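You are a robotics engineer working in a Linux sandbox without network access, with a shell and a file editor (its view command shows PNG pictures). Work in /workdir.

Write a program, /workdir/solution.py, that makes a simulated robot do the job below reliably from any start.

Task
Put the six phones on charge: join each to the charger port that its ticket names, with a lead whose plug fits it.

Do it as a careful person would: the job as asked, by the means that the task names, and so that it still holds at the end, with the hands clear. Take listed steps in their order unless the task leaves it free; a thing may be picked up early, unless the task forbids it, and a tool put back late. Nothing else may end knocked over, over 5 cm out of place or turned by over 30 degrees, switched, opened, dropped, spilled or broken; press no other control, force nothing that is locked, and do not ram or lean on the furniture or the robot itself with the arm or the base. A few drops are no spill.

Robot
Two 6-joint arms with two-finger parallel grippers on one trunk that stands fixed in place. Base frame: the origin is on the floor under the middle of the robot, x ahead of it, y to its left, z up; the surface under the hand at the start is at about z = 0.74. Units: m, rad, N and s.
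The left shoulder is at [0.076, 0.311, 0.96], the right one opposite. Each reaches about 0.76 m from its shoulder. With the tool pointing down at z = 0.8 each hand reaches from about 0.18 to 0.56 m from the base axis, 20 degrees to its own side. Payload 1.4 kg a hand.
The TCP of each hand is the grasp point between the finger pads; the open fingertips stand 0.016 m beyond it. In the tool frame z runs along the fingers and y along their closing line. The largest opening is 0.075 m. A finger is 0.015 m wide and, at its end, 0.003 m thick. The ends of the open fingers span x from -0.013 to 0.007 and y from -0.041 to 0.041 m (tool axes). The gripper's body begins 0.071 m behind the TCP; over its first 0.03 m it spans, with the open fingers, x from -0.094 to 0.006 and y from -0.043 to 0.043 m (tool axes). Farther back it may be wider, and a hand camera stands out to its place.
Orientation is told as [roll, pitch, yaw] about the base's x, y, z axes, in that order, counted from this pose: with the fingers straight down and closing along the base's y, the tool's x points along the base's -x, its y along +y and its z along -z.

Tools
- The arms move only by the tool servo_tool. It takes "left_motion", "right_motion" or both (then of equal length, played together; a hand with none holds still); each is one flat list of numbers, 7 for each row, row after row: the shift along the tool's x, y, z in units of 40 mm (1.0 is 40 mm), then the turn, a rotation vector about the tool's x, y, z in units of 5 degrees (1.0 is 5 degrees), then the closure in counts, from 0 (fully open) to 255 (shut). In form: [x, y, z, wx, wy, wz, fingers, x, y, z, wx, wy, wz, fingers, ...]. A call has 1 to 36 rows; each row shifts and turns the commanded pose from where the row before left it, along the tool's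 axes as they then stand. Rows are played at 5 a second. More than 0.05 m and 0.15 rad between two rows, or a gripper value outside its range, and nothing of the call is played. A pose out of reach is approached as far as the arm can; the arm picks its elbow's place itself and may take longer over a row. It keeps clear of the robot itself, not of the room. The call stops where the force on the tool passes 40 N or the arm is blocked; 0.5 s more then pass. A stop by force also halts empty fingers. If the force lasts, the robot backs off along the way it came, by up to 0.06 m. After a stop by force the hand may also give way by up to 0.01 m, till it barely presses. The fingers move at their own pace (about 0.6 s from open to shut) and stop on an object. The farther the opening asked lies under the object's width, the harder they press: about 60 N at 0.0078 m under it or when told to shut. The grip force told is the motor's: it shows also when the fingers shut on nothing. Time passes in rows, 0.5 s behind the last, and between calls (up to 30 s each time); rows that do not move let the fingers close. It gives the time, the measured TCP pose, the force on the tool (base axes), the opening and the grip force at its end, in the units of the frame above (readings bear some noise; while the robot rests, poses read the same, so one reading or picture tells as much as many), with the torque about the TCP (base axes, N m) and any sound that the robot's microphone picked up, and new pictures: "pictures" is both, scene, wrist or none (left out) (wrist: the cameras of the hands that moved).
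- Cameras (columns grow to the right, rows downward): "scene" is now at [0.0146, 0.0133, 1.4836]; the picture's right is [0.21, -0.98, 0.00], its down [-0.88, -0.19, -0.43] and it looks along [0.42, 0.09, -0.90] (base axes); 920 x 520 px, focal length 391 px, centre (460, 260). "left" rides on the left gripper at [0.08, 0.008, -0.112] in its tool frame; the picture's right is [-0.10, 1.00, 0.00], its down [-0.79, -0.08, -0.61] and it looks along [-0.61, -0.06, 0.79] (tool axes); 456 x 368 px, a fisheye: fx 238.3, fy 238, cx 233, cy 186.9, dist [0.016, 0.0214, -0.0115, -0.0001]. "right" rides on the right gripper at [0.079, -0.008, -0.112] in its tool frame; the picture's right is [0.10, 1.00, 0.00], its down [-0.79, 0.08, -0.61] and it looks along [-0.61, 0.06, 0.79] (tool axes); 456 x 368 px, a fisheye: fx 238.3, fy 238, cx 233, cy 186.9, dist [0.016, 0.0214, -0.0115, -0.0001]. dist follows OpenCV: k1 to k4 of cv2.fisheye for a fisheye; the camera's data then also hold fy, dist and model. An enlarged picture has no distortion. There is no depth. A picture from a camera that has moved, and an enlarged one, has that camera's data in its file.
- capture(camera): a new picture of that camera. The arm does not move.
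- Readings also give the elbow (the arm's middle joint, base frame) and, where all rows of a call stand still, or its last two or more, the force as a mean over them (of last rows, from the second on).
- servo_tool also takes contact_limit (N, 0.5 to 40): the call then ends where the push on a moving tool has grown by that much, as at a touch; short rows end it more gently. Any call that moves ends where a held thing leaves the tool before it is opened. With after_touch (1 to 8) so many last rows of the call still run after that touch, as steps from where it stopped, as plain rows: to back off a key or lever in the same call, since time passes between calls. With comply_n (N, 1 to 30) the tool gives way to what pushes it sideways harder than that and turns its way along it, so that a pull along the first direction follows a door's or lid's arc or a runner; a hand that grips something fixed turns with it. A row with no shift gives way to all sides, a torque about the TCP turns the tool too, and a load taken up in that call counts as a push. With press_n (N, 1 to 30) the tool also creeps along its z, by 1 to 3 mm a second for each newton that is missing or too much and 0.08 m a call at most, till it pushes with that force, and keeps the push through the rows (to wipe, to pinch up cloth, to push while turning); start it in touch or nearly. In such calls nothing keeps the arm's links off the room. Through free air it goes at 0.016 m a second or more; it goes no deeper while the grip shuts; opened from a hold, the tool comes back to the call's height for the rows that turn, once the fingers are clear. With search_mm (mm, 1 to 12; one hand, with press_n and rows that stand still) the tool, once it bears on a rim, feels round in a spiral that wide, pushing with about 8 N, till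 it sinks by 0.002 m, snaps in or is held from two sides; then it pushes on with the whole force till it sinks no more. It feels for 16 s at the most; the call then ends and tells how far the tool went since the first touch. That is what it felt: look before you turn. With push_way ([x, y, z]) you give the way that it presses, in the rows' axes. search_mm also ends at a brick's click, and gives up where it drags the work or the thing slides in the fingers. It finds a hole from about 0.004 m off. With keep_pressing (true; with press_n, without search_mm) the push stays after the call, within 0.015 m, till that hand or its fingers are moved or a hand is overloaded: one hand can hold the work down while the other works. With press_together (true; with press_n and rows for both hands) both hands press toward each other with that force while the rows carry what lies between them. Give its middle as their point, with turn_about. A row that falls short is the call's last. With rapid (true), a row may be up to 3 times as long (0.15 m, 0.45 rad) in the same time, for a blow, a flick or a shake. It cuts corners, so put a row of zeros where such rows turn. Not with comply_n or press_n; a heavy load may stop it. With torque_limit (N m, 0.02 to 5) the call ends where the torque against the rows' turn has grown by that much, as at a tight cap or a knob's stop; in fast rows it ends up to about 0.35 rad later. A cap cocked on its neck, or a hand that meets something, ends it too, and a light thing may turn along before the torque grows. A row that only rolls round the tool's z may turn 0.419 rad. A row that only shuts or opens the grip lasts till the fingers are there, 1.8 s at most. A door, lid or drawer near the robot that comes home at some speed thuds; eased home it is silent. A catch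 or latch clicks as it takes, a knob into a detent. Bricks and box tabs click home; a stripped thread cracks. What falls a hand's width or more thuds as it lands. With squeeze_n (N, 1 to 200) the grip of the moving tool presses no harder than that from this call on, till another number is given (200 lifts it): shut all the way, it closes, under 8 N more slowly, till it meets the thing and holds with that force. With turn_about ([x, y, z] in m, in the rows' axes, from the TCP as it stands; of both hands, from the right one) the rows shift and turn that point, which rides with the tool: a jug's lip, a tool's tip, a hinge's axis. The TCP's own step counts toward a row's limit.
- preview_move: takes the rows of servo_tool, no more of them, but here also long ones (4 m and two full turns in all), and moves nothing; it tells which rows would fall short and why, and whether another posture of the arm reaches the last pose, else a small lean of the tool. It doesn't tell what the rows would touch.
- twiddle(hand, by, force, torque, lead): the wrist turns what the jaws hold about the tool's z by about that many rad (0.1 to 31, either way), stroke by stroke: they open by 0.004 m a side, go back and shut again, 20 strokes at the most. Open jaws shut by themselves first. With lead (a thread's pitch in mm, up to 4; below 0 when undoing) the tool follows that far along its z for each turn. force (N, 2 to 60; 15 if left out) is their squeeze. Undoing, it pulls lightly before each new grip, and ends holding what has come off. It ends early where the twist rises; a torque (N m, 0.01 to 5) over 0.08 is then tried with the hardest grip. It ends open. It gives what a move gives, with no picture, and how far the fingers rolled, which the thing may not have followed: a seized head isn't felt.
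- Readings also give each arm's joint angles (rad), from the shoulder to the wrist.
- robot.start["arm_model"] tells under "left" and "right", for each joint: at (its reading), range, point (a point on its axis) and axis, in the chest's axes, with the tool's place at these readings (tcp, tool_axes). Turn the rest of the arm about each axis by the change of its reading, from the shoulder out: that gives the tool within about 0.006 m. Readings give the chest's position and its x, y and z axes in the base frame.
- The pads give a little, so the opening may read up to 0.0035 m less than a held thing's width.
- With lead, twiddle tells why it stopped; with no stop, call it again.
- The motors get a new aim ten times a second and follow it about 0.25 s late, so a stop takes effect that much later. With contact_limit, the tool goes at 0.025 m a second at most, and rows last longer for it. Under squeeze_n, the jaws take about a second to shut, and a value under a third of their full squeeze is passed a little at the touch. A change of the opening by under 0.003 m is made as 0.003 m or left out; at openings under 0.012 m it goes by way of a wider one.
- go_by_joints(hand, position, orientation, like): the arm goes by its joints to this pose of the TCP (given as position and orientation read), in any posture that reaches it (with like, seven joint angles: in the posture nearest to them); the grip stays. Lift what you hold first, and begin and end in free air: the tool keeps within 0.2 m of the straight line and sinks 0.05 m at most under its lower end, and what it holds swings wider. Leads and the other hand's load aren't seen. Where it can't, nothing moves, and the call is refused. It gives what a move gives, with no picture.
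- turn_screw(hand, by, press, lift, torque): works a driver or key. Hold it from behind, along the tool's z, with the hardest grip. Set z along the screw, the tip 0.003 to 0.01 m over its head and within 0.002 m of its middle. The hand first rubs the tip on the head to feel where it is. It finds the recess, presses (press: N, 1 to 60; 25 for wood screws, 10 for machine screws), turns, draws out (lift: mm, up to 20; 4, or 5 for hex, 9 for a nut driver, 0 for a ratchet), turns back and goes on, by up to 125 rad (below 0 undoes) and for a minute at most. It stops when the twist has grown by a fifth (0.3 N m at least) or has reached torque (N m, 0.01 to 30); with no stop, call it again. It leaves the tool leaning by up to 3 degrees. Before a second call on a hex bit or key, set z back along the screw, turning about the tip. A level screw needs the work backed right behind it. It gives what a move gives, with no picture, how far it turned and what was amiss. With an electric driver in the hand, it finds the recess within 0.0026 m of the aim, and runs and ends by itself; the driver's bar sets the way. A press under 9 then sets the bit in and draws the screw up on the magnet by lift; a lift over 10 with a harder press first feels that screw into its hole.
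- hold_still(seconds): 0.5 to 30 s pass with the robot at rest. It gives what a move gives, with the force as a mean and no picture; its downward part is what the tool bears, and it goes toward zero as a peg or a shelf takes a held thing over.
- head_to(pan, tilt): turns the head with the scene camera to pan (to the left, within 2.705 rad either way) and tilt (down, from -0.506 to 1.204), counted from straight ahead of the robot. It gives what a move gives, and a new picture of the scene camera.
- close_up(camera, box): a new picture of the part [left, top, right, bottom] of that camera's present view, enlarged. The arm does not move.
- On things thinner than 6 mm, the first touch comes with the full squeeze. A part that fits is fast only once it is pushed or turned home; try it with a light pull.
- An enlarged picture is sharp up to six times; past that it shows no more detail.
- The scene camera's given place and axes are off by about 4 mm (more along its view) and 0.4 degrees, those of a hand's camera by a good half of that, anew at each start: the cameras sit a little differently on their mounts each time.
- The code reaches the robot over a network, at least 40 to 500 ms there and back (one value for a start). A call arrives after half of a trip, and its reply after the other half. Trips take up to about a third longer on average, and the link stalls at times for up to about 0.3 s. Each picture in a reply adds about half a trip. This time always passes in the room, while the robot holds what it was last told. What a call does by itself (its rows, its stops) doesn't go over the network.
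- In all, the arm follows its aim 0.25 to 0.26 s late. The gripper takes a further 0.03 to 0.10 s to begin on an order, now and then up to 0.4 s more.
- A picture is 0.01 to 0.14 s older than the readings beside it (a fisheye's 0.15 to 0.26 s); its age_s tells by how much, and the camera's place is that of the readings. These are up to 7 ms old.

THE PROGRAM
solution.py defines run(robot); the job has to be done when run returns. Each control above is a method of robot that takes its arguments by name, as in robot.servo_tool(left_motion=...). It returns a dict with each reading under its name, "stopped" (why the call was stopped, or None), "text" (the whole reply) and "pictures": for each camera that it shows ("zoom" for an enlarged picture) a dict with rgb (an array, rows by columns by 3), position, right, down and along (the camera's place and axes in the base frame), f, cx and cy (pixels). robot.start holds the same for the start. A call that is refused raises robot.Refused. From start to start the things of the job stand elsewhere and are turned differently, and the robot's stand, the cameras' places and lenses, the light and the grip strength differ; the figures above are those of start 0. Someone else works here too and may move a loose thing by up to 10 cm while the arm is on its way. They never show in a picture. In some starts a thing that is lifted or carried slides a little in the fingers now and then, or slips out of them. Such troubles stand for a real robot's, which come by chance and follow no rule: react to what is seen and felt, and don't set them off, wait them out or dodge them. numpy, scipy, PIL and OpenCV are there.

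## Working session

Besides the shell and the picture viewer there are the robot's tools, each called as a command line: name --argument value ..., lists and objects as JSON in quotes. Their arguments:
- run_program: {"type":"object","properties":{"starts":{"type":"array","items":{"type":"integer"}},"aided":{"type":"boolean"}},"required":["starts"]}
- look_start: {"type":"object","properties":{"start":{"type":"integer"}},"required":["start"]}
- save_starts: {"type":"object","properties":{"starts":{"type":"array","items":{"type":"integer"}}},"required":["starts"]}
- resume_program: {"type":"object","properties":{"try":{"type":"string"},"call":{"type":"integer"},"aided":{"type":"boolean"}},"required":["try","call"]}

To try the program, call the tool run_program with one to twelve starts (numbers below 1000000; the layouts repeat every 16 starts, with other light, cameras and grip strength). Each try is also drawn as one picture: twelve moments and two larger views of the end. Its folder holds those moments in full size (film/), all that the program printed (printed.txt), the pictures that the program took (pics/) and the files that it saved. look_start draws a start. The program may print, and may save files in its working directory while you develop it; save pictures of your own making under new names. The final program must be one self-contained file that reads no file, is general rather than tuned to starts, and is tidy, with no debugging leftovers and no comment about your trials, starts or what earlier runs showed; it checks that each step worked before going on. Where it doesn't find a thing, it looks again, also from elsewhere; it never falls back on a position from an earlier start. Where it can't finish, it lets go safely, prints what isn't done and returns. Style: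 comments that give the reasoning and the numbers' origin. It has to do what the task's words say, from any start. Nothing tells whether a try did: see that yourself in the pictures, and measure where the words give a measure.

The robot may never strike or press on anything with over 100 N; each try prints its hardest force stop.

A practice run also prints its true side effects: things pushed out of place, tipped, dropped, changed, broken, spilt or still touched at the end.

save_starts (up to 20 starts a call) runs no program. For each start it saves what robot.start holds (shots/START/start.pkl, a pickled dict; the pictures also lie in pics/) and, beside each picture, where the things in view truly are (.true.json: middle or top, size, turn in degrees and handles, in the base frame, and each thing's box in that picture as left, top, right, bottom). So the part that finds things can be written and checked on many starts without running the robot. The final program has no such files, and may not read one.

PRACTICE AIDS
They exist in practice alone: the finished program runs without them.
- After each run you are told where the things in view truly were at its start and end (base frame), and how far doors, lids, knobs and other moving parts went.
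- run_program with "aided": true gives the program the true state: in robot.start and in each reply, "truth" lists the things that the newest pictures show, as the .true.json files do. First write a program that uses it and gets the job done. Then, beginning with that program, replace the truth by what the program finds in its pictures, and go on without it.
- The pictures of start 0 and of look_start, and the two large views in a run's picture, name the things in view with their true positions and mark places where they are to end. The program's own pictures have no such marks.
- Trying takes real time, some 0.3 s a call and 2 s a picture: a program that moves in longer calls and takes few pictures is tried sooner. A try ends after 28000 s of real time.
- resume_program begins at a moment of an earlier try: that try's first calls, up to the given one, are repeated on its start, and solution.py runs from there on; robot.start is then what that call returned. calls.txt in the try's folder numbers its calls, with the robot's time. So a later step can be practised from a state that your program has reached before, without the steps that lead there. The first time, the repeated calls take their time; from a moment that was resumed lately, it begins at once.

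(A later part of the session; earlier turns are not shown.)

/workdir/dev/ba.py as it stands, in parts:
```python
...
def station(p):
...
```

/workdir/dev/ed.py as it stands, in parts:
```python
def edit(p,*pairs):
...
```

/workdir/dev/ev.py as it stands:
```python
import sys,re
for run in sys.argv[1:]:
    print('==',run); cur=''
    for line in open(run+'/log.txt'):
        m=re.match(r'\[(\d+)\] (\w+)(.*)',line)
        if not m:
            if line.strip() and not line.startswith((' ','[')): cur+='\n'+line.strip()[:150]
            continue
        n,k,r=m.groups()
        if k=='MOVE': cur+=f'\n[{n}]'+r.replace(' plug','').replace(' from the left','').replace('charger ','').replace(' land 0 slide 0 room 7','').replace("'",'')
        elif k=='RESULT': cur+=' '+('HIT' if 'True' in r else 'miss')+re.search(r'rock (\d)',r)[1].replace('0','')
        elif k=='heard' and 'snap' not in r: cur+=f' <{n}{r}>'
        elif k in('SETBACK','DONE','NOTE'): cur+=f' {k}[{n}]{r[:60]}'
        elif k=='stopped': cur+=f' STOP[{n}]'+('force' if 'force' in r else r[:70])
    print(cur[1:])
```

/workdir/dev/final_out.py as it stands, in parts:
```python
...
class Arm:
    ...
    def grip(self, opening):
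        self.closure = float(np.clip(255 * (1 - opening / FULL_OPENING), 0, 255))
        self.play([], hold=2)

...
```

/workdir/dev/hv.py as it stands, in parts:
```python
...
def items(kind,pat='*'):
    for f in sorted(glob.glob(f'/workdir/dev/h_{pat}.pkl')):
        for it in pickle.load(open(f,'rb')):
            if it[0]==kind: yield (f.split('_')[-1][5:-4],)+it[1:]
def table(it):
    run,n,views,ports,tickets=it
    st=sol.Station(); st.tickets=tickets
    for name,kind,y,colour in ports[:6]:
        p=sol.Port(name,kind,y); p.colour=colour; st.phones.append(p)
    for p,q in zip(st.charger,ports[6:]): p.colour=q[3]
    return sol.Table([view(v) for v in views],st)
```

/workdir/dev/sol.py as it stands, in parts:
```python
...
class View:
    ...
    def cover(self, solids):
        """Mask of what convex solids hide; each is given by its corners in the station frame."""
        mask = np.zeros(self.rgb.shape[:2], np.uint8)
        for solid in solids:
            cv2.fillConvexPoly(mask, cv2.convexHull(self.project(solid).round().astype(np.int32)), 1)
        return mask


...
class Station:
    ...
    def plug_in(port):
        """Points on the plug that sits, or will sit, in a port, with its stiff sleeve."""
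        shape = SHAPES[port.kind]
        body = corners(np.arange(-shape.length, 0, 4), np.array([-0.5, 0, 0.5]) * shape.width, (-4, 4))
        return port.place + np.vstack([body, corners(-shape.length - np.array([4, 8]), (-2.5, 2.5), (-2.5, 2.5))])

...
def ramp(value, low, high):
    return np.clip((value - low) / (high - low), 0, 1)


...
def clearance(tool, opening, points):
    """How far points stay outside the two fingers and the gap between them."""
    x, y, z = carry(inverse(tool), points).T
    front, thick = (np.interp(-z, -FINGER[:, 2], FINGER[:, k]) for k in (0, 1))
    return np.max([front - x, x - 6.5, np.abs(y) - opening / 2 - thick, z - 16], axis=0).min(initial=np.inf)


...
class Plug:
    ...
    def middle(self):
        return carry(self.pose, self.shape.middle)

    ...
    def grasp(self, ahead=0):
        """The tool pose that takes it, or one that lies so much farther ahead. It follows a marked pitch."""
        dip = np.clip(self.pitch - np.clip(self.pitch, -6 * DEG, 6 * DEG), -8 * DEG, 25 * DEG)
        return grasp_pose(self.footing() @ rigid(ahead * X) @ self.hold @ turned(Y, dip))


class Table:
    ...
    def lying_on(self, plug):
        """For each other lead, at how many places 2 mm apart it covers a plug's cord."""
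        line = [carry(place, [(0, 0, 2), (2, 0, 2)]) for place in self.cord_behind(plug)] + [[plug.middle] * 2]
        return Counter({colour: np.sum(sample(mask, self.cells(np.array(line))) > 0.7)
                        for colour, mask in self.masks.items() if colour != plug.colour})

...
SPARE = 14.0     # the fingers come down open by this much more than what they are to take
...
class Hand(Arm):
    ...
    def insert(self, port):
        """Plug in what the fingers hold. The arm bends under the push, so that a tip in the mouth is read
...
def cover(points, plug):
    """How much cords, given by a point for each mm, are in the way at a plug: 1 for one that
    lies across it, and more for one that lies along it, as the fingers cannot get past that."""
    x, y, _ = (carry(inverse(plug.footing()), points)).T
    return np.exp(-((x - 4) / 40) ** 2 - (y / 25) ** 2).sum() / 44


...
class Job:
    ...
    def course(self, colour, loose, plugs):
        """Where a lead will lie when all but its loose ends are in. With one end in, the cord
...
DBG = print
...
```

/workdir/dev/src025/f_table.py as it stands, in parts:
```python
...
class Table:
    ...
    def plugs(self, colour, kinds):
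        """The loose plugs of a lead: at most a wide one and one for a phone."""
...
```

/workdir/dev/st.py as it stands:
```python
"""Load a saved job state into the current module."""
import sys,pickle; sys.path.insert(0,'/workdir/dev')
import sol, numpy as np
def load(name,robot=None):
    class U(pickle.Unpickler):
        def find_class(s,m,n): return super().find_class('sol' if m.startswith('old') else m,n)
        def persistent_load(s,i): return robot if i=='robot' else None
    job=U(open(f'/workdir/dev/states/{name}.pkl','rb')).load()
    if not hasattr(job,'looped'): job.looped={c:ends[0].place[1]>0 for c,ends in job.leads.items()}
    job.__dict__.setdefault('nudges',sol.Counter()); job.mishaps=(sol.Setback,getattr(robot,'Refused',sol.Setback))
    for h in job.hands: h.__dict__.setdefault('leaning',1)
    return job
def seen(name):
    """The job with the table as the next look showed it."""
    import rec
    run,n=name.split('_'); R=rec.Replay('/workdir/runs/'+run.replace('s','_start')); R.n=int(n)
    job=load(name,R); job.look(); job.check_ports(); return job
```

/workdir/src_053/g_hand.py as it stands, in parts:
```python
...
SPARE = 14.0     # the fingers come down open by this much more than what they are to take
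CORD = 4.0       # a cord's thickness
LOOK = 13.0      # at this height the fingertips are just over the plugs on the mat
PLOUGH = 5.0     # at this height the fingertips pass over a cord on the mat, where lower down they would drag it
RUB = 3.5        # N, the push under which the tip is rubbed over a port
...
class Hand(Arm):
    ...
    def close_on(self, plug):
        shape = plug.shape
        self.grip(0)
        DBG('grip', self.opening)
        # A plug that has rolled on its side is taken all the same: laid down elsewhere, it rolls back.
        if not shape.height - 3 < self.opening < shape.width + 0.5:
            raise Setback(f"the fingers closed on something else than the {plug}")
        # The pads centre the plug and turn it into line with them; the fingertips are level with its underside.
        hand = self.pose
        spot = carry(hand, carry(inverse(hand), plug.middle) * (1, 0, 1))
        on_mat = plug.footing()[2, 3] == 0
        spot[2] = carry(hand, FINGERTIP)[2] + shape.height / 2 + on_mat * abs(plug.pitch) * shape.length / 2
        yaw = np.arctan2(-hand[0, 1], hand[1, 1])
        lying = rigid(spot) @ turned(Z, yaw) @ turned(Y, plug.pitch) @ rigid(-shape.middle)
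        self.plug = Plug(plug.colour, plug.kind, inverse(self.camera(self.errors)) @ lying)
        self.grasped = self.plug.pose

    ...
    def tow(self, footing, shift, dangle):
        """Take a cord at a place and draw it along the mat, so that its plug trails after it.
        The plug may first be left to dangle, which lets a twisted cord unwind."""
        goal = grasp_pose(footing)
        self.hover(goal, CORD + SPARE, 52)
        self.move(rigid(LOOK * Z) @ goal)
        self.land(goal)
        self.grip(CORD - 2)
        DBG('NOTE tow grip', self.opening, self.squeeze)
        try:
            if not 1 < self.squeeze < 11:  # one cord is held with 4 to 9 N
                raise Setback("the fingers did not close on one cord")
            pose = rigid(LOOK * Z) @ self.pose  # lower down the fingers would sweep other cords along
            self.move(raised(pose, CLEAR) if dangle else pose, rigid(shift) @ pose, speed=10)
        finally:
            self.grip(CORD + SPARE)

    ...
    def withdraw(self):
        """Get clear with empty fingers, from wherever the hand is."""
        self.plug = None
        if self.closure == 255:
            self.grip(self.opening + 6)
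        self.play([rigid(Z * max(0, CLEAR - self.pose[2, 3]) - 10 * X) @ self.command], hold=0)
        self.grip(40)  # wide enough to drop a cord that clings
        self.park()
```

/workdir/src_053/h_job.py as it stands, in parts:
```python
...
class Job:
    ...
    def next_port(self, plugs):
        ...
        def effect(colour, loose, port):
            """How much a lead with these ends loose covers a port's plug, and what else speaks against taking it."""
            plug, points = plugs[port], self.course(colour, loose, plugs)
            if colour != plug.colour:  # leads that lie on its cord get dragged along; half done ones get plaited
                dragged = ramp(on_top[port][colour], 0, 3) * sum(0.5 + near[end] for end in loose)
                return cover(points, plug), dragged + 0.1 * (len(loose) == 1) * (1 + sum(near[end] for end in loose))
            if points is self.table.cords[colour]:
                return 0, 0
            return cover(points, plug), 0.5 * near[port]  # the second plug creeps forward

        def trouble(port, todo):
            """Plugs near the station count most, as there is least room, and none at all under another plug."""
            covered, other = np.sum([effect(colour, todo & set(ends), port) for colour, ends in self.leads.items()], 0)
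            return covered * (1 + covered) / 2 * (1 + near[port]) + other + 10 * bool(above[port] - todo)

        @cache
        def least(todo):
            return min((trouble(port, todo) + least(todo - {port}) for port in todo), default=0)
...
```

View /workdir/v/a.png

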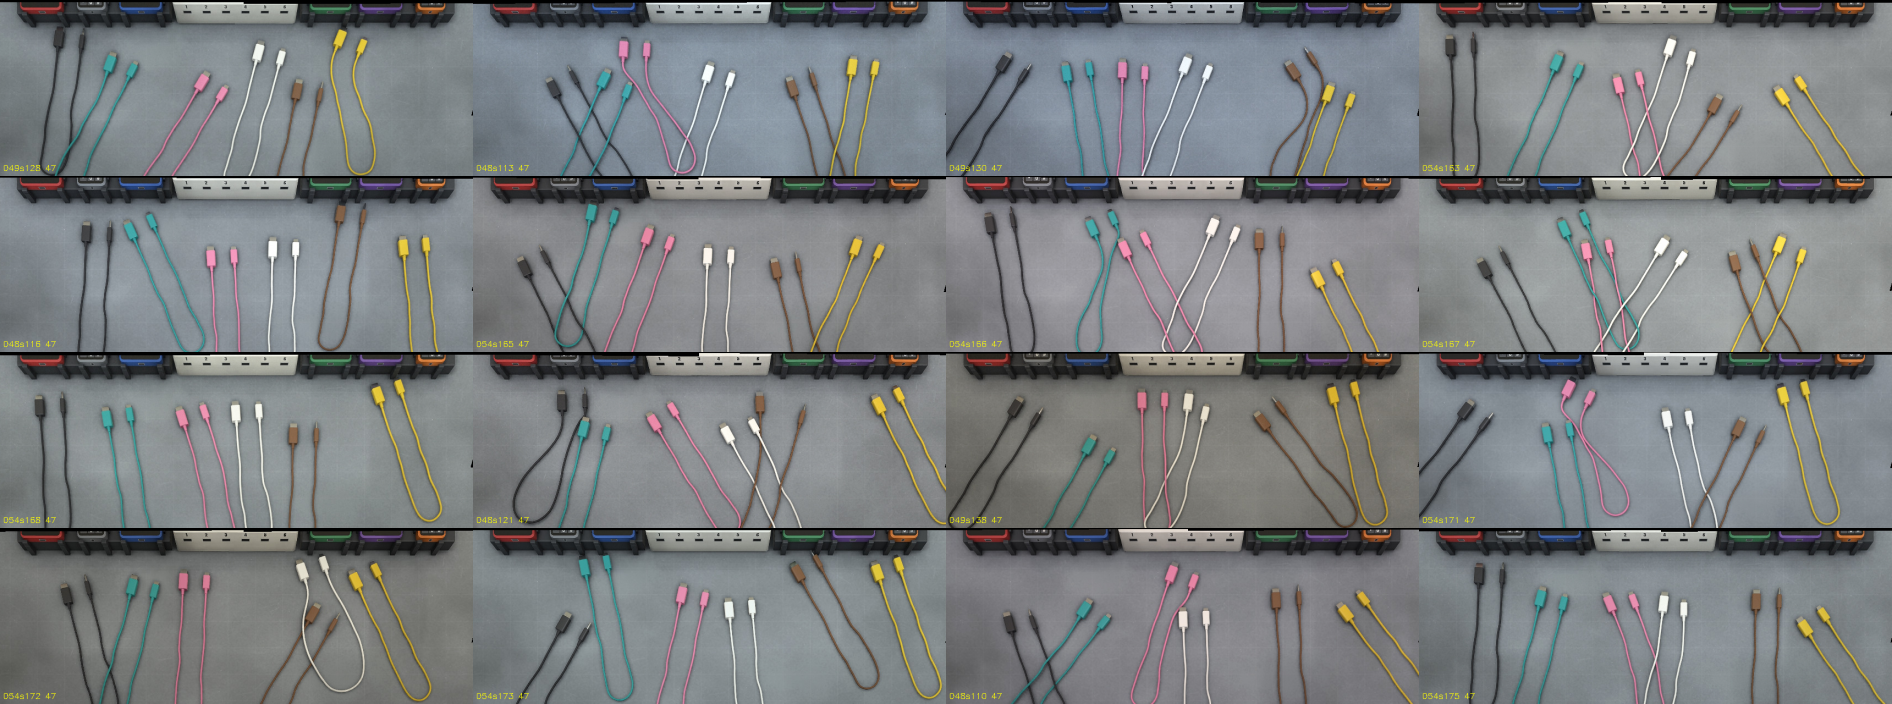

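```bash
cd /workdir && cat > dev/order2.py <<'EOF'
import sys; sys.path.insert(0,'/workdir/dev')
from sol import *
import st
def code(p): 
    t={'black':'k','brown':'b'}.get(p.colour,p.colour[0]); return t.upper() if p.kind=='wide' else t
def plan(self,plugs,a,b,show=False):
    solids = {port: self.head.station.plug_in(port) for port in plugs}
    above = {port: {other for other in plugs if other is not port and clearance(plug.grasp(), plug.shape.width + SPARE, solids[other]) < 3} for port, plug in plugs.items()}
    on_top = {port: self.table.lying_on(plug) for port, plug in plugs.items()}
    near = {port: ramp(plug.middle[0], -100, -30) for port, plug in plugs.items()}
    @cache
    def effect(colour, loose, port):
        plug, points = plugs[port], self.course(colour, loose, plugs)
        if colour != plug.colour:
            dragged = ramp(on_top[port][colour], 0, 3) * sum(0.5 + near[end] for end in loose)
            return cover(points, plug), dragged, 0.1 * (len(loose) == 1) * (1 + sum(near[end] for end in loose))
        if points is self.table.cords[colour]: return 0, 0, 0
        return cover(points, plug), 0, 0.5 * near[port]
    def parts(port, todo):
        covered, dragged, other = np.sum([effect(colour, todo & set(ends), port) for colour, ends in self.leads.items()], 0)
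        return covered * (1 + covered) / 2 * (1 + near[port]), dragged*(a+b*(12-len(todo))), other + 10 * bool(above[port] - todo)
    def trouble(port,todo): return sum(parts(port,todo))
    @cache
    def least(todo): return min((trouble(port, todo) + least(todo - {port}) for port in todo), default=0)
    todo=frozenset(plugs); s=''; tot=np.zeros(3)
    while todo:
        port=min(todo,key=lambda port: 1.01*trouble(port, todo) + least(todo - {port}))
        p=parts(port,todo); tot+=p; s+=code(plugs[port])+'!'*(p[1]>.3)+'#'*(p[0]>.6); todo-={port}
    return '%-22s%4.1f%4.1f'%(s,tot[0],tot[1])
if __name__=='__main__':
  for k in range(16):
    job=st.load('first%d'%k)
    print('%2d'%k,' | '.join(plan(job,job.plugs,a,b) for a,b in ((1,0),(.5,.125),(1,.25),(2.5,0))),flush=True)
EOF
python3 dev/order2.py
```

```text
Traceback (most recent call last):
  File "/workdir/dev/order2.py", line 33, in <module>
    print('%2d'%k,' | '.join(plan(job,job.plugs,a,b) for a,b in ((1,0),(.5,.125),(1,.25),(2.5,0))),flush=True)
                  ~~~~~~~~~~^^^^^^^^^^^^^^^^^^^^^^^^^^^^^^^^^^^^^^^^^^^^^^^^^^^^^^^^^^^^^^^^^^^^^^
  File "/workdir/dev/order2.py", line 33, in <genexpr>
    print('%2d'%k,' | '.join(plan(job,job.plugs,a,b) for a,b in ((1,0),(.5,.125),(1,.25),(2.5,0))),flush=True)
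                             ~~~~^^^^^^^^^^^^^^^^^^^
  File "/workdir/dev/order2.py", line 28, in plan
    p=parts(port,todo); tot+=p; s+=code(plugs[port])+'!'*(p[1]>.3)+'#'*(p[0]>.6); todo-={port}
                                                     ~~~^^~~~~~~~~
TypeError: can't multiply sequence by non-int of type 'numpy.bool'
```

```bash
cd /workdir && sed -i "s/'!'\*(p\[1\]>.3)+'#'\*(p\[0\]>.6)/'!'*int(p[1]>.3)+'#'*int(p[0]>.6)/" dev/order2.py && python3 dev/order2.py
```

```text
 0 pWBYw#byP#TKtk         2.3 0.0 | pWBYw#byP#TKtk         2.3 0.0 | pWBYw#byP#TKtk         2.3 0.0 | pWBYw#byP#TKtk         2.3 0.0
 1 wPpW#Yytk!TK#Bb        2.7 0.7 | wPpW#tk!TK#YyBb        2.7 0.8 | wPpW#tk!T!K#YyBb       2.7 1.5 | wPpW#Yytk!T!K#Bb       2.7 1.7
 2 wp!WPKtTk#bYBy         1.3 0.8 | wp!WPKtTk#bYBy         1.3 0.5 | WwPp#KtTk#bYBy         2.5 0.0 | WwPp#KtTk#bYBy         2.5 0.0
 3 W!B!wYyb#PTktp#K       2.7 1.3 | W!BwYyb#PTktp#K        2.7 0.7 | W!B!wYyb#PTktp#K       2.7 1.4 | W!B!wYyb#PTktp#K       2.7 3.3
 4 PtpKTkWBwYby           1.4 0.0 | PtpKTkWBwYby           1.4 0.0 | PtpKTkWBwYby           1.4 0.0 | PtpKTkWBwYby           1.4 0.0
 5 WBwYybPt!p#TKk         2.1 0.3 | tpWBwPTYybKk           0.9 0.2 | t!pWBwPTYybKk          0.9 0.3 | WBwYybPt!p#TKk         2.1 0.8
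 6 p!W!Bw!YybkKtPT#       3.7 1.5 | p!WBw!YybkKtPT#        3.7 0.9 | p!W!Bw!YybkKtPT#       3.7 1.9 | p!W!Bw!YybkKtPT#       3.7 3.7
 7 W!Tw!P!p#kt#KY!ybB#    3.7 3.8 | w!W!Y!yTP!p#kt#KbB#    3.7 3.1 | w!W!Y!ykTp#t!P#KbB#    4.1 5.6 | W!T!w!kp#t!P#KY!ybB#   4.1 8.5
 8 pWBwPYyb#TktK          1.5 0.0 | pWBwPYyb#TktK          1.5 0.0 | pWBwPYyb#TktK          1.5 0.0 | pWBwPYyb#TktK          1.5 0.0
 9 pW!B!w!PyYb#tKTk       1.0 2.6 | pW!B!w!PyYb#tKTk       1.0 1.9 | pW!B!w!PyYb#tKTk       1.0 3.8 | pW!B!w!PyYb#tKTk       1.0 6.6
10 wpPWKtkT#Yyb#B#        3.4 0.0 | wpPWKtkT#Yyb#B#        3.4 0.0 | wpPWKtkT#Yyb#B#        3.4 0.0 | wpPWKtkT#Yyb#B#        3.4 0.0
11 BwW!bYyPpTKtk#         2.0 0.7 | W!BwbYyPpTKtk#         1.6 0.6 | W!BwbYyPpTKtk#         1.6 1.2 | Bw!W!bYyPpTKtk#        2.0 1.7
12 PtpKTk#WwbB#Yy         3.4 0.0 | PtpKTk#WwbB#Yy         3.4 0.0 | PtpKTk#WwbB#Yy         3.4 0.0 | PtpKTk#WwbB#Yy         3.4 0.0
13 PtTWpybBw#Y#Kk         3.8 0.0 | PtTWpybBw#Y#Kk         3.8 0.0 | PtTWpybBw#Y#Kk         3.8 0.0 | PtTWpybBw#Y#Kk         3.8 0.0
14 wPWpybYBTt!Kk          1.4 0.7 | t!PTWwpybYBKk          1.1 0.3 | t!PTWwpybYBKk          1.1 0.7 | wPWpybYBTt!Kk          1.4 1.7
15 wp!WPBYbyTKtk#         1.7 0.7 | wp!WPBYbyTKtk#         1.7 0.4 | wp!WPBYbyTKtk#         1.7 0.9 | wp!W!PBYbyTKtk#        1.7 1.7
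```

```bash
cd /workdir && for s in 175 166 165 172; do python3 dev/ev.py runs/054_start$s | grep -E "^==|SETBACK|NOTE|STOP|miss|reseat" | sed -E 's/STOP\[[0-9]+\]: stopped in row [0-9]+ \((left|right) hand\): /STOP /g; s/ +/ /g' | cut -c1-175; done
```

```text
== runs/054_start175
[450] teal small [-70. 166.] 48 phone 1 [l] q1.23 land 21 slide 0 room 0 SETBACK[467] a cord is caught on the teal small plug
[474] pink small reseat phone 3 [left] STOP the arm was blocked; the commanded po miss3
[493] teal small [-57. 157.] 51 phone 1 [l] q1.07 land 0 slide 29 room -2 NOTE[493] tow left [-155. 59.] [-40. -20.] -4 STOP the held thing left the tool; the comm NOTE[500] t
[509] teal small [-65. 137.] 47 phone 1 [l] q1.24 land 0 slide 6 room -2 SETBACK[524] a cord is caught on the teal small plug NOTE[540] again left (array([-69., 140.]), 53, 0.
[549] teal small [-69. 139.] 55 phone 1 [l, r] q1.33 land 0 slide 22 room -2 NOTE[549] tow left [-119. 71.] [-79. -15.] -11 STOP the held thing left the tool; the comm NOTE[55
[565] black wide reseat port 4 [right] miss3
[584] teal small [-68. 140.] 52 phone 1 [l] q1.38 NOTE[584] tow left [-83. 121.] [-28. -35.] 16 NOTE[591] tow grip 2.7 8.1
[639] pink small [-89. 197.] 25 phone 3 [l] q1.38 land 21 slide 0 room 4 NOTE[648] propped 4.2 miss miss miss SETBACK[712] the pink small plug does not go into phone 3 from th
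[723] pink small [-89. 125.] -20 phone 3 [l] q1.01 land 0 slide 29 room -2 NOTE[723] tow left [-122. 138.] [-43. -14.] 4 NOTE[730] tow grip 3.1 5.4
== runs/054_start166
[126] black wide [-50. 349.] 10 port 4 [l] q1.44 NOTE[133] propped 3.1 HIT
[206] teal wide [-22. 162.] -4 port 2 [l] q1.39 land 0 slide 0 room -23 HOLD5/3 NOTE[206] tow left [-188. 219.] [-43. -13.] -5 NOTE[213] tow grip 3.0 5.3
[222] white wide [-69. -20.] -67 port 1 [l] q1.45 land 21 slide 0 room 5 SETBACK[230] the arm was held back
[237] white wide [-69. -20.] -67 port 1 [l] q1.34 land 15 slide 0 room 6 NOTE[237] tow left [-114. 93.] [-30. 34.] -17 NOTE[244] tow grip 3.0 6.4 SETBACK[246] the arm was held
[295] black wide reseat port 4 [right] miss3
[428] teal wide [-22. 183.] 0 port 2 [l] q1.29 land 0 slide 0 room -20 HOLD5/0 NOTE[428] tow left [-60. 184.] [-39. 23.] 16 NOTE[435] tow grip 2.7 8.2
== runs/054_start165
[347] pink small [-72. 64.] 20 phone 3 [l, r] q1.50 land 3 slide 0 room -2 NOTE[347] tow right [-180. 15.] [-45. -6.] -12 STOP the held thing left the tool; the com NOTE[354] 
[362] pink small [-73. 65.] 18 phone 3 [l, r] q1.47 land 3 slide 0 room -2 NOTE[362] tow left [-172. 24.] [-44. -9.] 2 STOP the held thing left the tool; the comm NOTE[369] to
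[492] black pin [-103. 292.] 56 phone 2 [l] q1.44 land 0 slide 38 room -2 NOTE[492] tow left [-146. 229.] [-80. -8.] 12 NOTE[499] tow grip 2.9 6.9
== runs/054_start172
[194] white wide [ -40. -120.] 18 port 1 [r] q1.47 NOTE[208] handed over
[407] brown wide [-116. -142.] 12 port 3 [l, r] q1.26 land -42 slide 52 room 7 SETBACK[424] a cord is caught on the brown wide plug
[431] brown wide [-113. -138.] 20 port 3 [r] q1.19 land -27 slide 39 room 7 NOTE[431] tow right [-137. -147.] [-42. -15.] 20 NOTE[438] tow grip 2.9 6.4
```

```bash
cd /workdir && python3 - <<'EOF'
import sys; sys.path.insert(0,'dev')
from ed import edit
edit('g_hand.py',
('''        self.grip(0)
        DBG('grip', self.opening)''','''        self.grip(0 if plug.kind == "pin" else NIP)  # 8 mm under its width give the full squeeze
        DBG('grip', self.opening, self.squeeze)'''),
('self.grip(CORD - 2)','self.grip(NIP)'),
('''CORD = 4.0       # a cord's thickness
''','''CORD = 4.0       # a cord's thickness
NIP = 2.0        # an opening that holds a cord without crushing it
'''),
('''        if self.closure == 255:
            self.grip(self.opening + 6)''','''        if self.squeeze > 1:
            self.grip(self.opening + 6)'''))
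edit('h_job.py',
('''            """How much a lead with these ends loose covers a port's plug, and what else speaks against taking it."""''',
 '''            """How much a lead with these ends loose covers a port's plug, how much
            it is dragged along when that plug is taken, and what else speaks against it."""'''),
('''            if colour != plug.colour:  # leads that lie on its cord get dragged along; half done ones get plaited''',
 '''            if colour != plug.colour:  # half done leads get plaited'''),
('''                return cover(points, plug), dragged + 0.1 *''','''                return cover(points, plug), dragged, 0.1 *'''),
('''                return 0, 0
            return cover(points, plug), 0.5 * near[port]''','''                return 0, 0, 0
            return cover(points, plug), 0, 0.5 * near[port]'''),
('''            """Plugs near the station count most, as there is least room, and none at all under another plug."""
            covered, other = np.sum([effect(colour, todo & set(ends), port) for colour, ends in self.leads.items()], 0)
            return covered * (1 + covered) / 2 * (1 + near[port]) + other + 10 * bool(above[port] - todo)''',
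'''            """Plugs near the station count most, as there is least room, and none at all under another plug.
            The later a lead is dragged, the more cords there are for its plugs to end up under."""
            effects = [effect(colour, todo & set(ends), port) for colour, ends in self.leads.items()]
            covered, dragged, other = np.sum(effects, 0)
            return (covered * (1 + covered) / 2 * (1 + near[port]) + dragged * (2 - len(todo) / 8)
                    + other + 10 * bool(above[port] - todo))'''))
EOF
python3 dev/build.py; python3 dev/final.py dev/final_out.py; cp dev/wrapper.py solution.py
```

```text
1867 lines
```

run_program --starts '[177,181,197,199,215,231,187,190,195,191,182,213]'

```text
start 177: the program ran to its end; ended at 684 s after 499 calls; force stops 0; side effects: none; picture: runs/055_start177/film.png
truly, at the start (base frame, m): white lead middle [0.309, 0.044, 0.742]; white wide plug middle [0.45, 0.021, 0.744], turned -108.0 degrees; white small plug middle [0.438, -0.019, 0.744], turned -108.0 degrees; black lead middle [0.308, 0.218, 0.742]; black wide plug middle [0.422, 0.305, 0.745], turned -64.0 degrees; black pin plug middle [0.446, 0.27, 0.744], turned -62.0 degrees; yellow lead middle [0.32, -0.236, 0.743]; yellow wide plug middle [0.461, -0.241, 0.744], turned -98.0 degrees; yellow small plug middle [0.458, -0.283, 0.744], turned -100.0 degrees; teal lead middle [0.297, 0.246, 0.743]; teal wide plug middle [0.438, 0.21, 0.745], turned -115.0 degrees; teal small plug middle [0.417, 0.169, 0.744], turned -111.0 degrees; pink lead middle [0.365, 0.107, 0.743]; pink wide plug middle [0.494, 0.176, 0.744], turned -94.0 degrees; pink small plug middle [0.492, 0.134, 0.744], turned -94.0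 degrees; brown lead middle [0.295, -0.193, 0.742]
truly, at the end (base frame, m): white lead middle [0.406, -0.023, 0.751]; white wide plug middle [0.531, 0.105, 0.772], turned -90.0 degrees; white small plug middle [0.531, -0.146, 0.772], turned -90.0 degrees; black lead middle [0.431, 0.138, 0.752]; black wide plug middle [0.531, 0.003, 0.772], turned -90.0 degrees; black pin plug middle [0.535, 0.272, 0.772], turned -90.0 degrees; yellow lead middle [0.399, -0.132, 0.752]; yellow wide plug middle [0.53, -0.031, 0.772], turned -89.0 degrees; yellow small plug middle [0.531, -0.234, 0.772], turned -90.0 degrees; teal lead middle [0.43, 0.217, 0.754]; teal wide plug middle [0.531, 0.071, 0.772], turned -90.0 degrees; teal small plug middle [0.531, 0.36, 0.772], turned -89.0 degrees; pink lead middle [0.426, 0.056, 0.752]; pink wide plug middle [0.53, -0.065, 0.772], turned -90.0 degrees; pink small plug middle [0.531, 0.186, 0.772], turned -90.0 degrees; brown lead middle [0.429, -0.144, 0.755]
T 512

start 181: the program ran to its end; ended at 847 s after 512 calls; force stops 0; side effects: none; picture: runs/055_start181/film.png
truly, at the start (base frame, m): white lead middle [0.296, 0.008, 0.742]; white wide plug middle [0.438, 0.022, 0.744], turned -93.0 degrees; white small plug middle [0.437, -0.02, 0.744], turned -93.0 degrees; black lead middle [0.298, 0.276, 0.742]; black wide plug middle [0.416, 0.358, 0.744], turned -65.0 degrees; black pin plug middle [0.438, 0.322, 0.744], turned -63.0 degrees; yellow lead middle [0.318, -0.215, 0.743]; yellow wide plug middle [0.454, -0.248, 0.744], turned -109.0 degrees; yellow small plug middle [0.445, -0.29, 0.744], turned -114.0 degrees; teal lead middle [0.377, 0.253, 0.743]; teal wide plug middle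 [0.517, 0.234, 0.744], turned -103.0 degrees; teal small plug middle [0.509, 0.193, 0.744], turned -108.0 degrees; pink lead middle [0.333, 0.159, 0.742]; pink wide plug middle [0.474, 0.131, 0.744], turned -110.0 degrees; pink small plug middle [0.46, 0.091, 0.744], turned -110.0 degrees; brown lead middle [0.278, -0.153, 0.742]
truly, at the end (base frame, m): white lead middle [0.406, -0.02, 0.75]; white wide plug middle [0.531, 0.105, 0.772], turned -90.0 degrees; white small plug middle [0.531, -0.146, 0.772], turned -90.0 degrees; black lead middle [0.428, 0.145, 0.756]; black wide plug middle [0.53, 0.003, 0.772], turned -91.0 degrees; black pin plug middle [0.535, 0.272, 0.772], turned -90.0 degrees; yellow lead middle [0.4, -0.131, 0.751]; yellow wide plug middle [0.53, -0.031, 0.772], turned -90.0 degrees; yellow small plug middle [0.531, -0.234, 0.772], turned -90.0 degrees; teal lead middle [0.455, 0.21, 0.753]; teal wide plug middle [0.531, 0.071, 0.772], turned -90.0 degrees; teal small plug middle [0.531, 0.36, 0.772], turned -89.0 degrees; pink lead middle [0.423, 0.061, 0.754]; pink wide plug middle [0.53, -0.065, 0.772], turned -91.0 degrees; pink small plug middle [0.531, 0.186, 0.772], turned -89.0 degrees; brown lead middle [0.429, -0.139, 0.755]
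T 599

start 197: the program ran to its end; ended at 813 s after 521 calls; force stops 0; side effects: none; picture: runs/055_start197/film.png
truly, at the start (base frame, m): white lead middle [0.296, 0.008, 0.742]; white wide plug middle [0.438, 0.022, 0.744], turned -93.0 degrees; white small plug middle [0.437, -0.02, 0.744], turned -93.0 degrees; black lead middle [0.298, 0.276, 0.742]; black wide plug middle [0.416, 0.358, 0.744], turned -65.0 degrees; black pin plug middle [0.438, 0.322, 0.744], turned -63.0 degrees; yellow lead middle [0.318, -0.215, 0.743]; yellow wide plug middle [0.454, -0.248, 0.744], turned -109.0 degrees; yellow small plug middle [0.445, -0.29, 0.744], turned -114.0 degrees; teal lead middle [0.377, 0.253, 0.743]; teal wide plug middle [0.517, 0.234, 0.744], turned -103.0 degrees; teal small plug middle [0.509, 0.193, 0.744], turned -108.0 degrees; pink lead middle [0.333, 0.159, 0.742]; pink wide plug middle [0.474, 0.131, 0.744], turned -110.0 degrees; pink small plug middle [0.46, 0.091, 0.744], turned -110.0 degrees; brown lead middle [0.278, -0.153, 0.742]
truly, at the end (base frame, m): white lead middle [0.406, -0.02, 0.751]; white wide plug middle [0.531, 0.105, 0.772], turned -90.0 degrees; white small plug middle [0.531, -0.146, 0.772], turned -90.0 degrees; black lead middle [0.428, 0.143, 0.755]; black wide plug middle [0.53, 0.003, 0.772], turned -91.0 degrees; black pin plug middle [0.535, 0.271, 0.772], turned -89.0 degrees; yellow lead middle [0.4, -0.131, 0.751]; yellow wide plug middle [0.531, -0.031, 0.772], turned -90.0 degrees; yellow small plug middle [0.531, -0.234, 0.772], turned -90.0 degrees; teal lead middle [0.458, 0.211, 0.754]; teal wide plug middle [0.531, 0.071, 0.772], turned -90.0 degrees; teal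 small plug middle [0.531, 0.359, 0.772], turned -90.0 degrees; pink lead middle [0.423, 0.061, 0.754]; pink wide plug middle [0.53, -0.065, 0.772], turned -91.0 degrees; pink small plug middle [0.531, 0.185, 0.772], turned -89.0 degrees; brown lead middle [0.429, -0.139, 0.755]
T 600

start 199: the program ran to its end; ended at 857 s after 572 calls; force stops 0; side effects: none; picture: runs/055_start199/film.png
truly, at the start (base frame, m): white lead middle [0.324, 0.064, 0.744]; white wide plug middle [0.455, 0.006, 0.744], turned -122.0 degrees; white small plug middle [0.433, -0.029, 0.744], turned -123.0 degrees; black lead middle [0.297, 0.249, 0.742]; black wide plug middle [0.414, 0.332, 0.744], turned -63.0 degrees; black pin plug middle [0.437, 0.297, 0.744], turned -63.0 degrees; yellow lead middle [0.317, -0.173, 0.743]; yellow wide plug middle [0.458, -0.207, 0.744], turned -112.0 degrees; yellow small plug middle [0.437, -0.247, 0.744], turned -108.0 degrees; teal lead middle [0.367, 0.109, 0.743]; teal wide plug middle [0.487, 0.187, 0.744], turned -67.0 degrees; teal small plug middle [0.505, 0.15, 0.744], turned -67.0 degrees; pink lead middle [0.311, 0.1, 0.745]; pink wide plug middle [0.447, 0.146, 0.744], turned -79.0 degrees; pink small plug middle [0.454, 0.104, 0.744], turned -78.0 degrees; brown lead middle [0.304, -0.196, 0.743]
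truly, at the end (base frame, m): white lead middle [0.452, 0.029, 0.754]; white wide plug middle [0.531, 0.105, 0.772], turned -90.0 degrees; white small plug middle [0.531, -0.146, 0.772], turned -91.0 degrees; black lead middle [0.43, 0.139, 0.755]; black wide plug middle [0.53, 0.003, 0.772], turned -90.0 degrees; black pin plug middle [0.535, 0.272, 0.772], turned -90.0 degrees; yellow lead middle [0.443, -0.14, 0.759]; yellow wide plug middle [0.53, -0.031, 0.772], turned -90.0 degrees; yellow small plug middle [0.531, -0.234, 0.772], turned -90.0 degrees; teal lead middle [0.459, 0.171, 0.76]; teal wide plug middle [0.531, 0.071, 0.772], turned -90.0 degrees; teal small plug middle [0.531, 0.359, 0.772], turned -89.0 degrees; pink lead middle [0.426, 0.057, 0.755]; pink wide plug middle [0.53, -0.065, 0.772], turned -91.0 degrees; pink small plug middle [0.532, 0.186, 0.772], turned -90.0 degrees; brown lead middle [0.454, -0.142, 0.762]
T 698

start 215: the program ran to its end; ended at 1341 s after 792 calls; force stops 0; side effects: none; picture: runs/055_start215/film.png
truly, at the start (base frame, m): white lead middle [0.324, 0.064, 0.744]; white wide plug middle [0.455, 0.006, 0.744], turned -122.0 degrees; white small plug middle [0.433, -0.029, 0.744], turned -123.0 degrees; black lead middle [0.297, 0.249, 0.742]; black wide plug middle [0.414, 0.332, 0.744], turned -63.0 degrees; black pin plug middle [0.437, 0.297, 0.744], turned -63.0 degrees; yellow lead middle [0.317, -0.173, 0.743]; yellow wide plug middle [0.458, -0.207, 0.744], turned -112.0 degrees; yellow small plug middle [0.437, -0.247, 0.744], turned -108.0 degrees; teal lead middle [0.367, 0.109, 0.743]; teal wide plug middle [0.487, 0.187, 0.744], turned -67.0 degrees; teal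 small plug middle [0.505, 0.15, 0.744], turned -67.0 degrees; pink lead middle [0.311, 0.1, 0.745]; pink wide plug middle [0.447, 0.146, 0.744], turned -79.0 degrees; pink small plug middle [0.454, 0.104, 0.744], turned -78.0 degrees; brown lead middle [0.304, -0.196, 0.743]
truly, at the end (base frame, m): white lead middle [0.432, -0.058, 0.751]; white wide plug middle [0.531, 0.105, 0.772], turned -90.0 degrees; white small plug middle [0.531, -0.146, 0.772], turned -90.0 degrees; black lead middle [0.428, 0.135, 0.753]; black wide plug middle [0.531, 0.003, 0.772], turned -90.0 degrees; black pin plug middle [0.535, 0.271, 0.772], turned -89.0 degrees; yellow lead middle [0.413, -0.172, 0.754]; yellow wide plug middle [0.529, -0.033, 0.772], turned -81.0 degrees; yellow small plug middle [0.531, -0.234, 0.772], turned -90.0 degrees; teal lead middle [0.482, 0.178, 0.75]; teal wide plug middle [0.53, 0.071, 0.772], turned -90.0 degrees; teal small plug middle [0.531, 0.359, 0.772], turned -90.0 degrees; pink lead middle [0.447, 0.055, 0.754]; pink wide plug middle [0.53, -0.064, 0.771], turned -92.0 degrees; pink small plug middle [0.531, 0.186, 0.772], turned -89.0 degrees; brown lead middle [0.438, -0.133, 0.756]
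T 983

start 231: the program ran to its end; ended at 824 s after 576 calls; force stops 0; side effects: none; picture: runs/055_start231/film.png
truly, at the start (base frame, m): white lead middle [0.324, 0.064, 0.744]; white wide plug middle [0.455, 0.006, 0.744], turned -122.0 degrees; white small plug middle [0.433, -0.029, 0.744], turned -123.0 degrees; black lead middle [0.297, 0.249, 0.742]; black wide plug middle [0.414, 0.332, 0.744], turned -63.0 degrees; black pin plug middle [0.437, 0.297, 0.744], turned -63.0 degrees; yellow lead middle [0.317, -0.173, 0.743]; yellow wide plug middle [0.458, -0.207, 0.744], turned -112.0 degrees; yellow small plug middle [0.437, -0.247, 0.744], turned -108.0 degrees; teal lead middle [0.367, 0.109, 0.743]; teal wide plug middle [0.487, 0.187, 0.744], turned -67.0 degrees; teal small plug middle [0.505, 0.15, 0.744], turned -67.0 degrees; pink lead middle [0.311, 0.1, 0.745]; pink wide plug middle [0.447, 0.146, 0.744], turned -79.0 degrees; pink small plug middle [0.454, 0.104, 0.744], turned -78.0 degrees; brown lead middle [0.304, -0.196, 0.743]
truly, at the end (base frame, m): white lead middle [0.462, -0.043, 0.758]; white wide plug middle [0.53, 0.105, 0.772], turned -90.0 degrees; white small plug middle [0.532, -0.146, 0.772], turned -90.0 degrees; black lead middle [0.42, 0.15, 0.756]; black wide plug middle [0.53, 0.004, 0.772], turned -94.0 degrees; black pin plug middle [0.534, 0.272, 0.772], turned -90.0 degrees; yellow lead middle [0.409, -0.133, 0.752]; yellow wide plug middle [0.53, -0.031, 0.772], turned -90.0 degrees; yellow small plug middle [0.532, -0.234, 0.772], turned -90.0 degrees; teal lead middle [0.479, 0.161, 0.756]; teal wide plug middle [0.531, 0.071, 0.772], turned -90.0 degrees; teal small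 plug middle [0.531, 0.359, 0.772], turned -89.0 degrees; pink lead middle [0.459, 0.054, 0.756]; pink wide plug middle [0.53, -0.065, 0.771], turned -90.0 degrees; pink small plug middle [0.532, 0.186, 0.772], turned -90.0 degrees; brown lead middle [0.444, -0.13, 0.758]
T 710

start 187: the program ran to its end; ended at 819 s after 493 calls; force stops 0; side effects: none; picture: runs/055_start187/film.png
truly, at the start (base frame, m): white lead middle [0.324, -0.053, 0.742]; white wide plug middle [0.461, -0.001, 0.744], turned -79.0 degrees; white small plug middle [0.463, -0.041, 0.744], turned -81.0 degrees; black lead middle [0.351, 0.432, 0.742]; black wide plug middle [0.476, 0.364, 0.744], turned -127.0 degrees; black pin plug middle [0.455, 0.327, 0.744], turned -127.0 degrees; yellow lead middle [0.374, -0.27, 0.742]; yellow wide plug middle [0.505, -0.212, 0.744], turned -74.0 degrees; yellow small plug middle [0.517, -0.252, 0.744], turned -74.0 degrees; teal lead middle [0.298, 0.17, 0.742]; teal wide plug middle [0.433, 0.217, 0.744], turned -79.0 degrees; teal small plug middle [0.442, 0.176, 0.744], turned -79.0 degrees; pink lead middle [0.384, 0.128, 0.742]; pink wide plug middle [0.517, 0.176, 0.744], turned -116.0 degrees; pink small plug middle [0.499, 0.138, 0.744], turned -116.0 degrees; brown lead middle [0.308, -0.093, 0.744]
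truly, at the end (base frame, m): white lead middle [0.405, -0.021, 0.751]; white wide plug middle [0.531, 0.105, 0.772], turned -90.0 degrees; white small plug middle [0.531, -0.146, 0.772], turned -90.0 degrees; black lead middle [0.441, 0.149, 0.756]; black wide plug middle [0.531, 0.003, 0.772], turned -90.0 degrees; black pin plug middle [0.535, 0.272, 0.772], turned -90.0 degrees; yellow lead middle [0.408, -0.152, 0.75]; yellow wide plug middle [0.53, -0.031, 0.772], turned -90.0 degrees; yellow small plug middle [0.531, -0.234, 0.772], turned -90.0 degrees; teal lead middle [0.435, 0.208, 0.755]; teal wide plug middle [0.53, 0.071, 0.772], turned -90.0 degrees; teal small plug middle [0.531, 0.36, 0.771], turned -90.0 degrees; pink lead middle [0.431, 0.056, 0.755]; pink wide plug middle [0.53, -0.065, 0.772], turned -91.0 degrees; pink small plug middle [0.532, 0.186, 0.772], turned -90.0 degrees; brown lead middle [0.431, -0.14, 0.751]
T 589

start 190: the program ran to its end; ended at 1038 s after 614 calls; force stops 0; side effects: none; picture: runs/055_start190/film.png
truly, at the start (base frame, m): white lead middle [0.277, -0.007, 0.742]; white wide plug middle [0.417, 0.018, 0.744], turned -88.0 degrees; white small plug middle [0.42, -0.024, 0.744], turned -88.0 degrees; black lead middle [0.276, 0.271, 0.743]; black wide plug middle [0.409, 0.336, 0.744], turned -76.0 degrees; black pin plug middle [0.415, 0.294, 0.744], turned -70.0 degrees; yellow lead middle [0.328, -0.378, 0.742]; yellow wide plug middle [0.428, -0.276, 0.744], turned -53.0 degrees; yellow small plug middle [0.454, -0.309, 0.744], turned -53.0 degrees; teal lead middle [0.31, 0.264, 0.743]; teal wide plug middle [0.435, 0.197, 0.744], turned -123.0 degrees; teal small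 plug middle [0.411, 0.162, 0.744], turned -128.0 degrees; pink lead middle [0.361, 0.067, 0.742]; pink wide plug middle [0.5, 0.038, 0.744], turned -110.0 degrees; pink small plug middle [0.486, -0.002, 0.744], turned -110.0 degrees; brown lead middle [0.312, -0.179, 0.742]
truly, at the end (base frame, m): white lead middle [0.405, -0.023, 0.752]; white wide plug middle [0.531, 0.105, 0.772], turned -90.0 degrees; white small plug middle [0.531, -0.146, 0.772], turned -90.0 degrees; black lead middle [0.457, 0.137, 0.766]; black wide plug middle [0.53, 0.003, 0.772], turned -91.0 degrees; black pin plug middle [0.535, 0.272, 0.772], turned -90.0 degrees; yellow lead middle [0.4, -0.134, 0.752]; yellow wide plug middle [0.53, -0.031, 0.772], turned -90.0 degrees; yellow small plug middle [0.531, -0.234, 0.772], turned -90.0 degrees; teal lead middle [0.461, 0.193, 0.764]; teal wide plug middle [0.531, 0.071, 0.772], turned -90.0 degrees; teal small plug middle [0.531, 0.359, 0.772], turned -89.0 degrees; pink lead middle [0.423, 0.064, 0.751]; pink wide plug middle [0.53, -0.065, 0.772], turned -91.0 degrees; pink small plug middle [0.531, 0.186, 0.772], turned -90.0 degrees; brown lead middle [0.429, -0.144, 0.754]
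T 768

start 195: the program ran to its end; ended at 1088 s after 547 calls; force stops 0; side effects: none; picture: runs/055_start195/film.png
truly, at the start (base frame, m): white lead middle [0.354, 0.02, 0.744]; white wide plug middle [0.498, -0.008, 0.744], turned -109.0 degrees; white small plug middle [0.477, -0.046, 0.744], turned -106.0 degrees; black lead middle [0.358, 0.369, 0.742]; black wide plug middle [0.498, 0.394, 0.744], turned -88.0 degrees; black pin plug middle [0.504, 0.352, 0.744], turned -88.0 degrees; yellow lead middle [0.301, -0.305, 0.742]; yellow wide plug middle [0.407, -0.209, 0.744], turned -56.0 degrees; yellow small plug middle [0.431, -0.244, 0.744], turned -56.0 degrees; teal lead middle [0.331, 0.234, 0.742]; teal wide plug middle [0.469, 0.198, 0.744], turned -113.0 degrees; teal small plug middle [0.453, 0.159, 0.744], turned -113.0 degrees; pink lead middle [0.296, 0.034, 0.743]; pink wide plug middle [0.428, 0.087, 0.744], turned -77.0 degrees; pink small plug middle [0.44, 0.049, 0.744], turned -76.0 degrees; brown lead middle [0.261, -0.032, 0.742]
truly, at the end (base frame, m): white lead middle [0.445, -0.021, 0.756]; white wide plug middle [0.53, 0.104, 0.772], turned -85.0 degrees; white small plug middle [0.531, -0.146, 0.772], turned -91.0 degrees; black lead middle [0.426, 0.139, 0.754]; black wide plug middle [0.53, 0.003, 0.772], turned -91.0 degrees; black pin plug middle [0.535, 0.272, 0.772], turned -90.0 degrees; yellow lead middle [0.399, -0.133, 0.752]; yellow wide plug middle [0.53, -0.031, 0.772], turned -90.0 degrees; yellow small plug middle [0.531, -0.234, 0.772], turned -90.0 degrees; teal lead middle [0.433, 0.215, 0.752]; teal wide plug middle [0.53, 0.071, 0.772], turned -90.0 degrees; teal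 small plug middle [0.531, 0.36, 0.772], turned -90.0 degrees; pink lead middle [0.459, 0.017, 0.761]; pink wide plug middle [0.53, -0.065, 0.772], turned -90.0 degrees; pink small plug middle [0.531, 0.185, 0.772], turned -89.0 degrees; brown lead middle [0.464, -0.109, 0.764]
T 744

start 191: the program ran to its end; ended at 1128 s after 702 calls; force stops 0; side effects: none; picture: runs/055_start191/film.png
truly, at the start (base frame, m): white lead middle [0.301, 0.007, 0.743]; white wide plug middle [0.446, 0.004, 0.744], turned -97.0 degrees; white small plug middle [0.435, -0.032, 0.744], turned -90.0 degrees; black lead middle [0.355, 0.33, 0.742]; black wide plug middle [0.498, 0.341, 0.744], turned -94.0 degrees; black pin plug middle [0.499, 0.298, 0.744], turned -94.0 degrees; yellow lead middle [0.295, -0.348, 0.742]; yellow wide plug middle [0.401, -0.251, 0.744], turned -56.0 degrees; yellow small plug middle [0.425, -0.286, 0.744], turned -56.0 degrees; teal lead middle [0.313, 0.243, 0.742]; teal wide plug middle [0.456, 0.228, 0.744], turned -104.0 degrees; teal small plug middle [0.446, 0.187, 0.744], turned -105.0 degrees; pink lead middle [0.312, 0.041, 0.742]; pink wide plug middle [0.445, 0.104, 0.744], turned -67.0 degrees; pink small plug middle [0.45, 0.06, 0.744], turned -69.0 degrees; brown lead middle [0.308, -0.181, 0.742]
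truly, at the end (base frame, m): white lead middle [0.409, -0.022, 0.75]; white wide plug middle [0.531, 0.105, 0.772], turned -90.0 degrees; white small plug middle [0.531, -0.146, 0.772], turned -90.0 degrees; black lead middle [0.432, 0.139, 0.754]; black wide plug middle [0.53, 0.003, 0.772], turned -90.0 degrees; black pin plug middle [0.535, 0.272, 0.772], turned -90.0 degrees; yellow lead middle [0.399, -0.13, 0.753]; yellow wide plug middle [0.53, -0.031, 0.772], turned -90.0 degrees; yellow small plug middle [0.531, -0.234, 0.772], turned -90.0 degrees; teal lead middle [0.433, 0.207, 0.755]; teal wide plug middle [0.531, 0.071, 0.772], turned -90.0 degrees; teal small plug middle [0.532, 0.36, 0.772], turned -90.0 degrees; pink lead middle [0.438, 0.07, 0.754]; pink wide plug middle [0.53, -0.065, 0.772], turned -90.0 degrees; pink small plug middle [0.531, 0.186, 0.772], turned -93.0 degrees; brown lead middle [0.43, -0.142, 0.753]
T 813

start 182: the program ran to its end; ended at 749 s after 519 calls; force stops 0; side effects: none; picture: runs/055_start182/film.png
truly, at the start (base frame, m): white lead middle [0.354, -0.001, 0.743]; white wide plug middle [0.491, -0.037, 0.744], turned -112.0 degrees; white small plug middle [0.478, -0.077, 0.744], turned -113.0 degrees; black lead middle [0.359, 0.327, 0.742]; black wide plug middle [0.495, 0.371, 0.744], turned -80.0 degrees; black pin plug middle [0.507, 0.33, 0.744], turned -80.0 degrees; yellow lead middle [0.278, -0.307, 0.742]; yellow wide plug middle [0.396, -0.226, 0.744], turned -64.0 degrees; yellow small plug middle [0.415, -0.263, 0.744], turned -64.0 degrees; teal lead middle [0.362, 0.175, 0.742]; teal wide plug middle [0.488, 0.185, 0.744], turned -66.0 degrees; teal small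 plug middle [0.506, 0.147, 0.744], turned -67.0 degrees; pink lead middle [0.332, 0.044, 0.743]; pink wide plug middle [0.45, 0.126, 0.744], turned -66.0 degrees; pink small plug middle [0.468, 0.088, 0.744], turned -64.0 degrees; brown lead middle [0.324, -0.142, 0.742]
truly, at the end (base frame, m): white lead middle [0.437, -0.008, 0.753]; white wide plug middle [0.531, 0.105, 0.772], turned -90.0 degrees; white small plug middle [0.531, -0.146, 0.772], turned -90.0 degrees; black lead middle [0.428, 0.132, 0.752]; black wide plug middle [0.53, 0.003, 0.772], turned -90.0 degrees; black pin plug middle [0.535, 0.272, 0.772], turned -90.0 degrees; yellow lead middle [0.399, -0.13, 0.752]; yellow wide plug middle [0.53, -0.031, 0.772], turned -90.0 degrees; yellow small plug middle [0.531, -0.234, 0.772], turned -90.0 degrees; teal lead middle [0.47, 0.164, 0.766]; teal wide plug middle [0.531, 0.071, 0.772], turned -90.0 degrees; teal small plug middle [0.531, 0.359, 0.772], turned -89.0 degrees; pink lead middle [0.45, 0.047, 0.757]; pink wide plug middle [0.53, -0.065, 0.772], turned -90.0 degrees; pink small plug middle [0.531, 0.185, 0.772], turned -89.0 degrees; brown lead middle [0.431, -0.142, 0.751]
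T 578

start 213: the program ran to its end; ended at 820 s after 537 calls; force stops 0; side effects: none; picture: runs/055_start213/film.png
truly, at the start (base frame, m): white lead middle [0.296, 0.008, 0.742]; white wide plug middle [0.438, 0.022, 0.744], turned -93.0 degrees; white small plug middle [0.437, -0.02, 0.744], turned -93.0 degrees; black lead middle [0.298, 0.276, 0.742]; black wide plug middle [0.416, 0.358, 0.744], turned -65.0 degrees; black pin plug middle [0.438, 0.322, 0.744], turned -63.0 degrees; yellow lead middle [0.318, -0.215, 0.743]; yellow wide plug middle [0.454, -0.248, 0.744], turned -109.0 degrees; yellow small plug middle [0.445, -0.29, 0.744], turned -114.0 degrees; teal lead middle [0.377, 0.253, 0.743]; teal wide plug middle [0.517, 0.234, 0.744], turned -103.0 degrees; teal small plug middle [0.509, 0.193, 0.744], turned -108.0 degrees; pink lead middle [0.333, 0.159, 0.742]; pink wide plug middle [0.474, 0.131, 0.744], turned -110.0 degrees; pink small plug middle [0.46, 0.091, 0.744], turned -110.0 degrees; brown lead middle [0.278, -0.153, 0.742]
truly, at the end (base frame, m): white lead middle [0.406, -0.02, 0.75]; white wide plug middle [0.531, 0.105, 0.772], turned -90.0 degrees; white small plug middle [0.531, -0.146, 0.772], turned -90.0 degrees; black lead middle [0.429, 0.143, 0.756]; black wide plug middle [0.53, 0.003, 0.772], turned -90.0 degrees; black pin plug middle [0.535, 0.272, 0.772], turned -90.0 degrees; yellow lead middle [0.4, -0.131, 0.752]; yellow wide plug middle [0.53, -0.031, 0.772], turned -90.0 degrees; yellow small plug middle [0.531, -0.234, 0.772], turned -90.0 degrees; teal lead middle [0.458, 0.211, 0.754]; teal wide plug middle [0.531, 0.071, 0.772], turned -90.0 degrees; teal small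 plug middle [0.532, 0.36, 0.772], turned -90.0 degrees; pink lead middle [0.423, 0.061, 0.754]; pink wide plug middle [0.531, -0.065, 0.772], turned -90.0 degrees; pink small plug middle [0.531, 0.186, 0.772], turned -90.0 degrees; brown lead middle [0.428, -0.138, 0.755]
T 618
```

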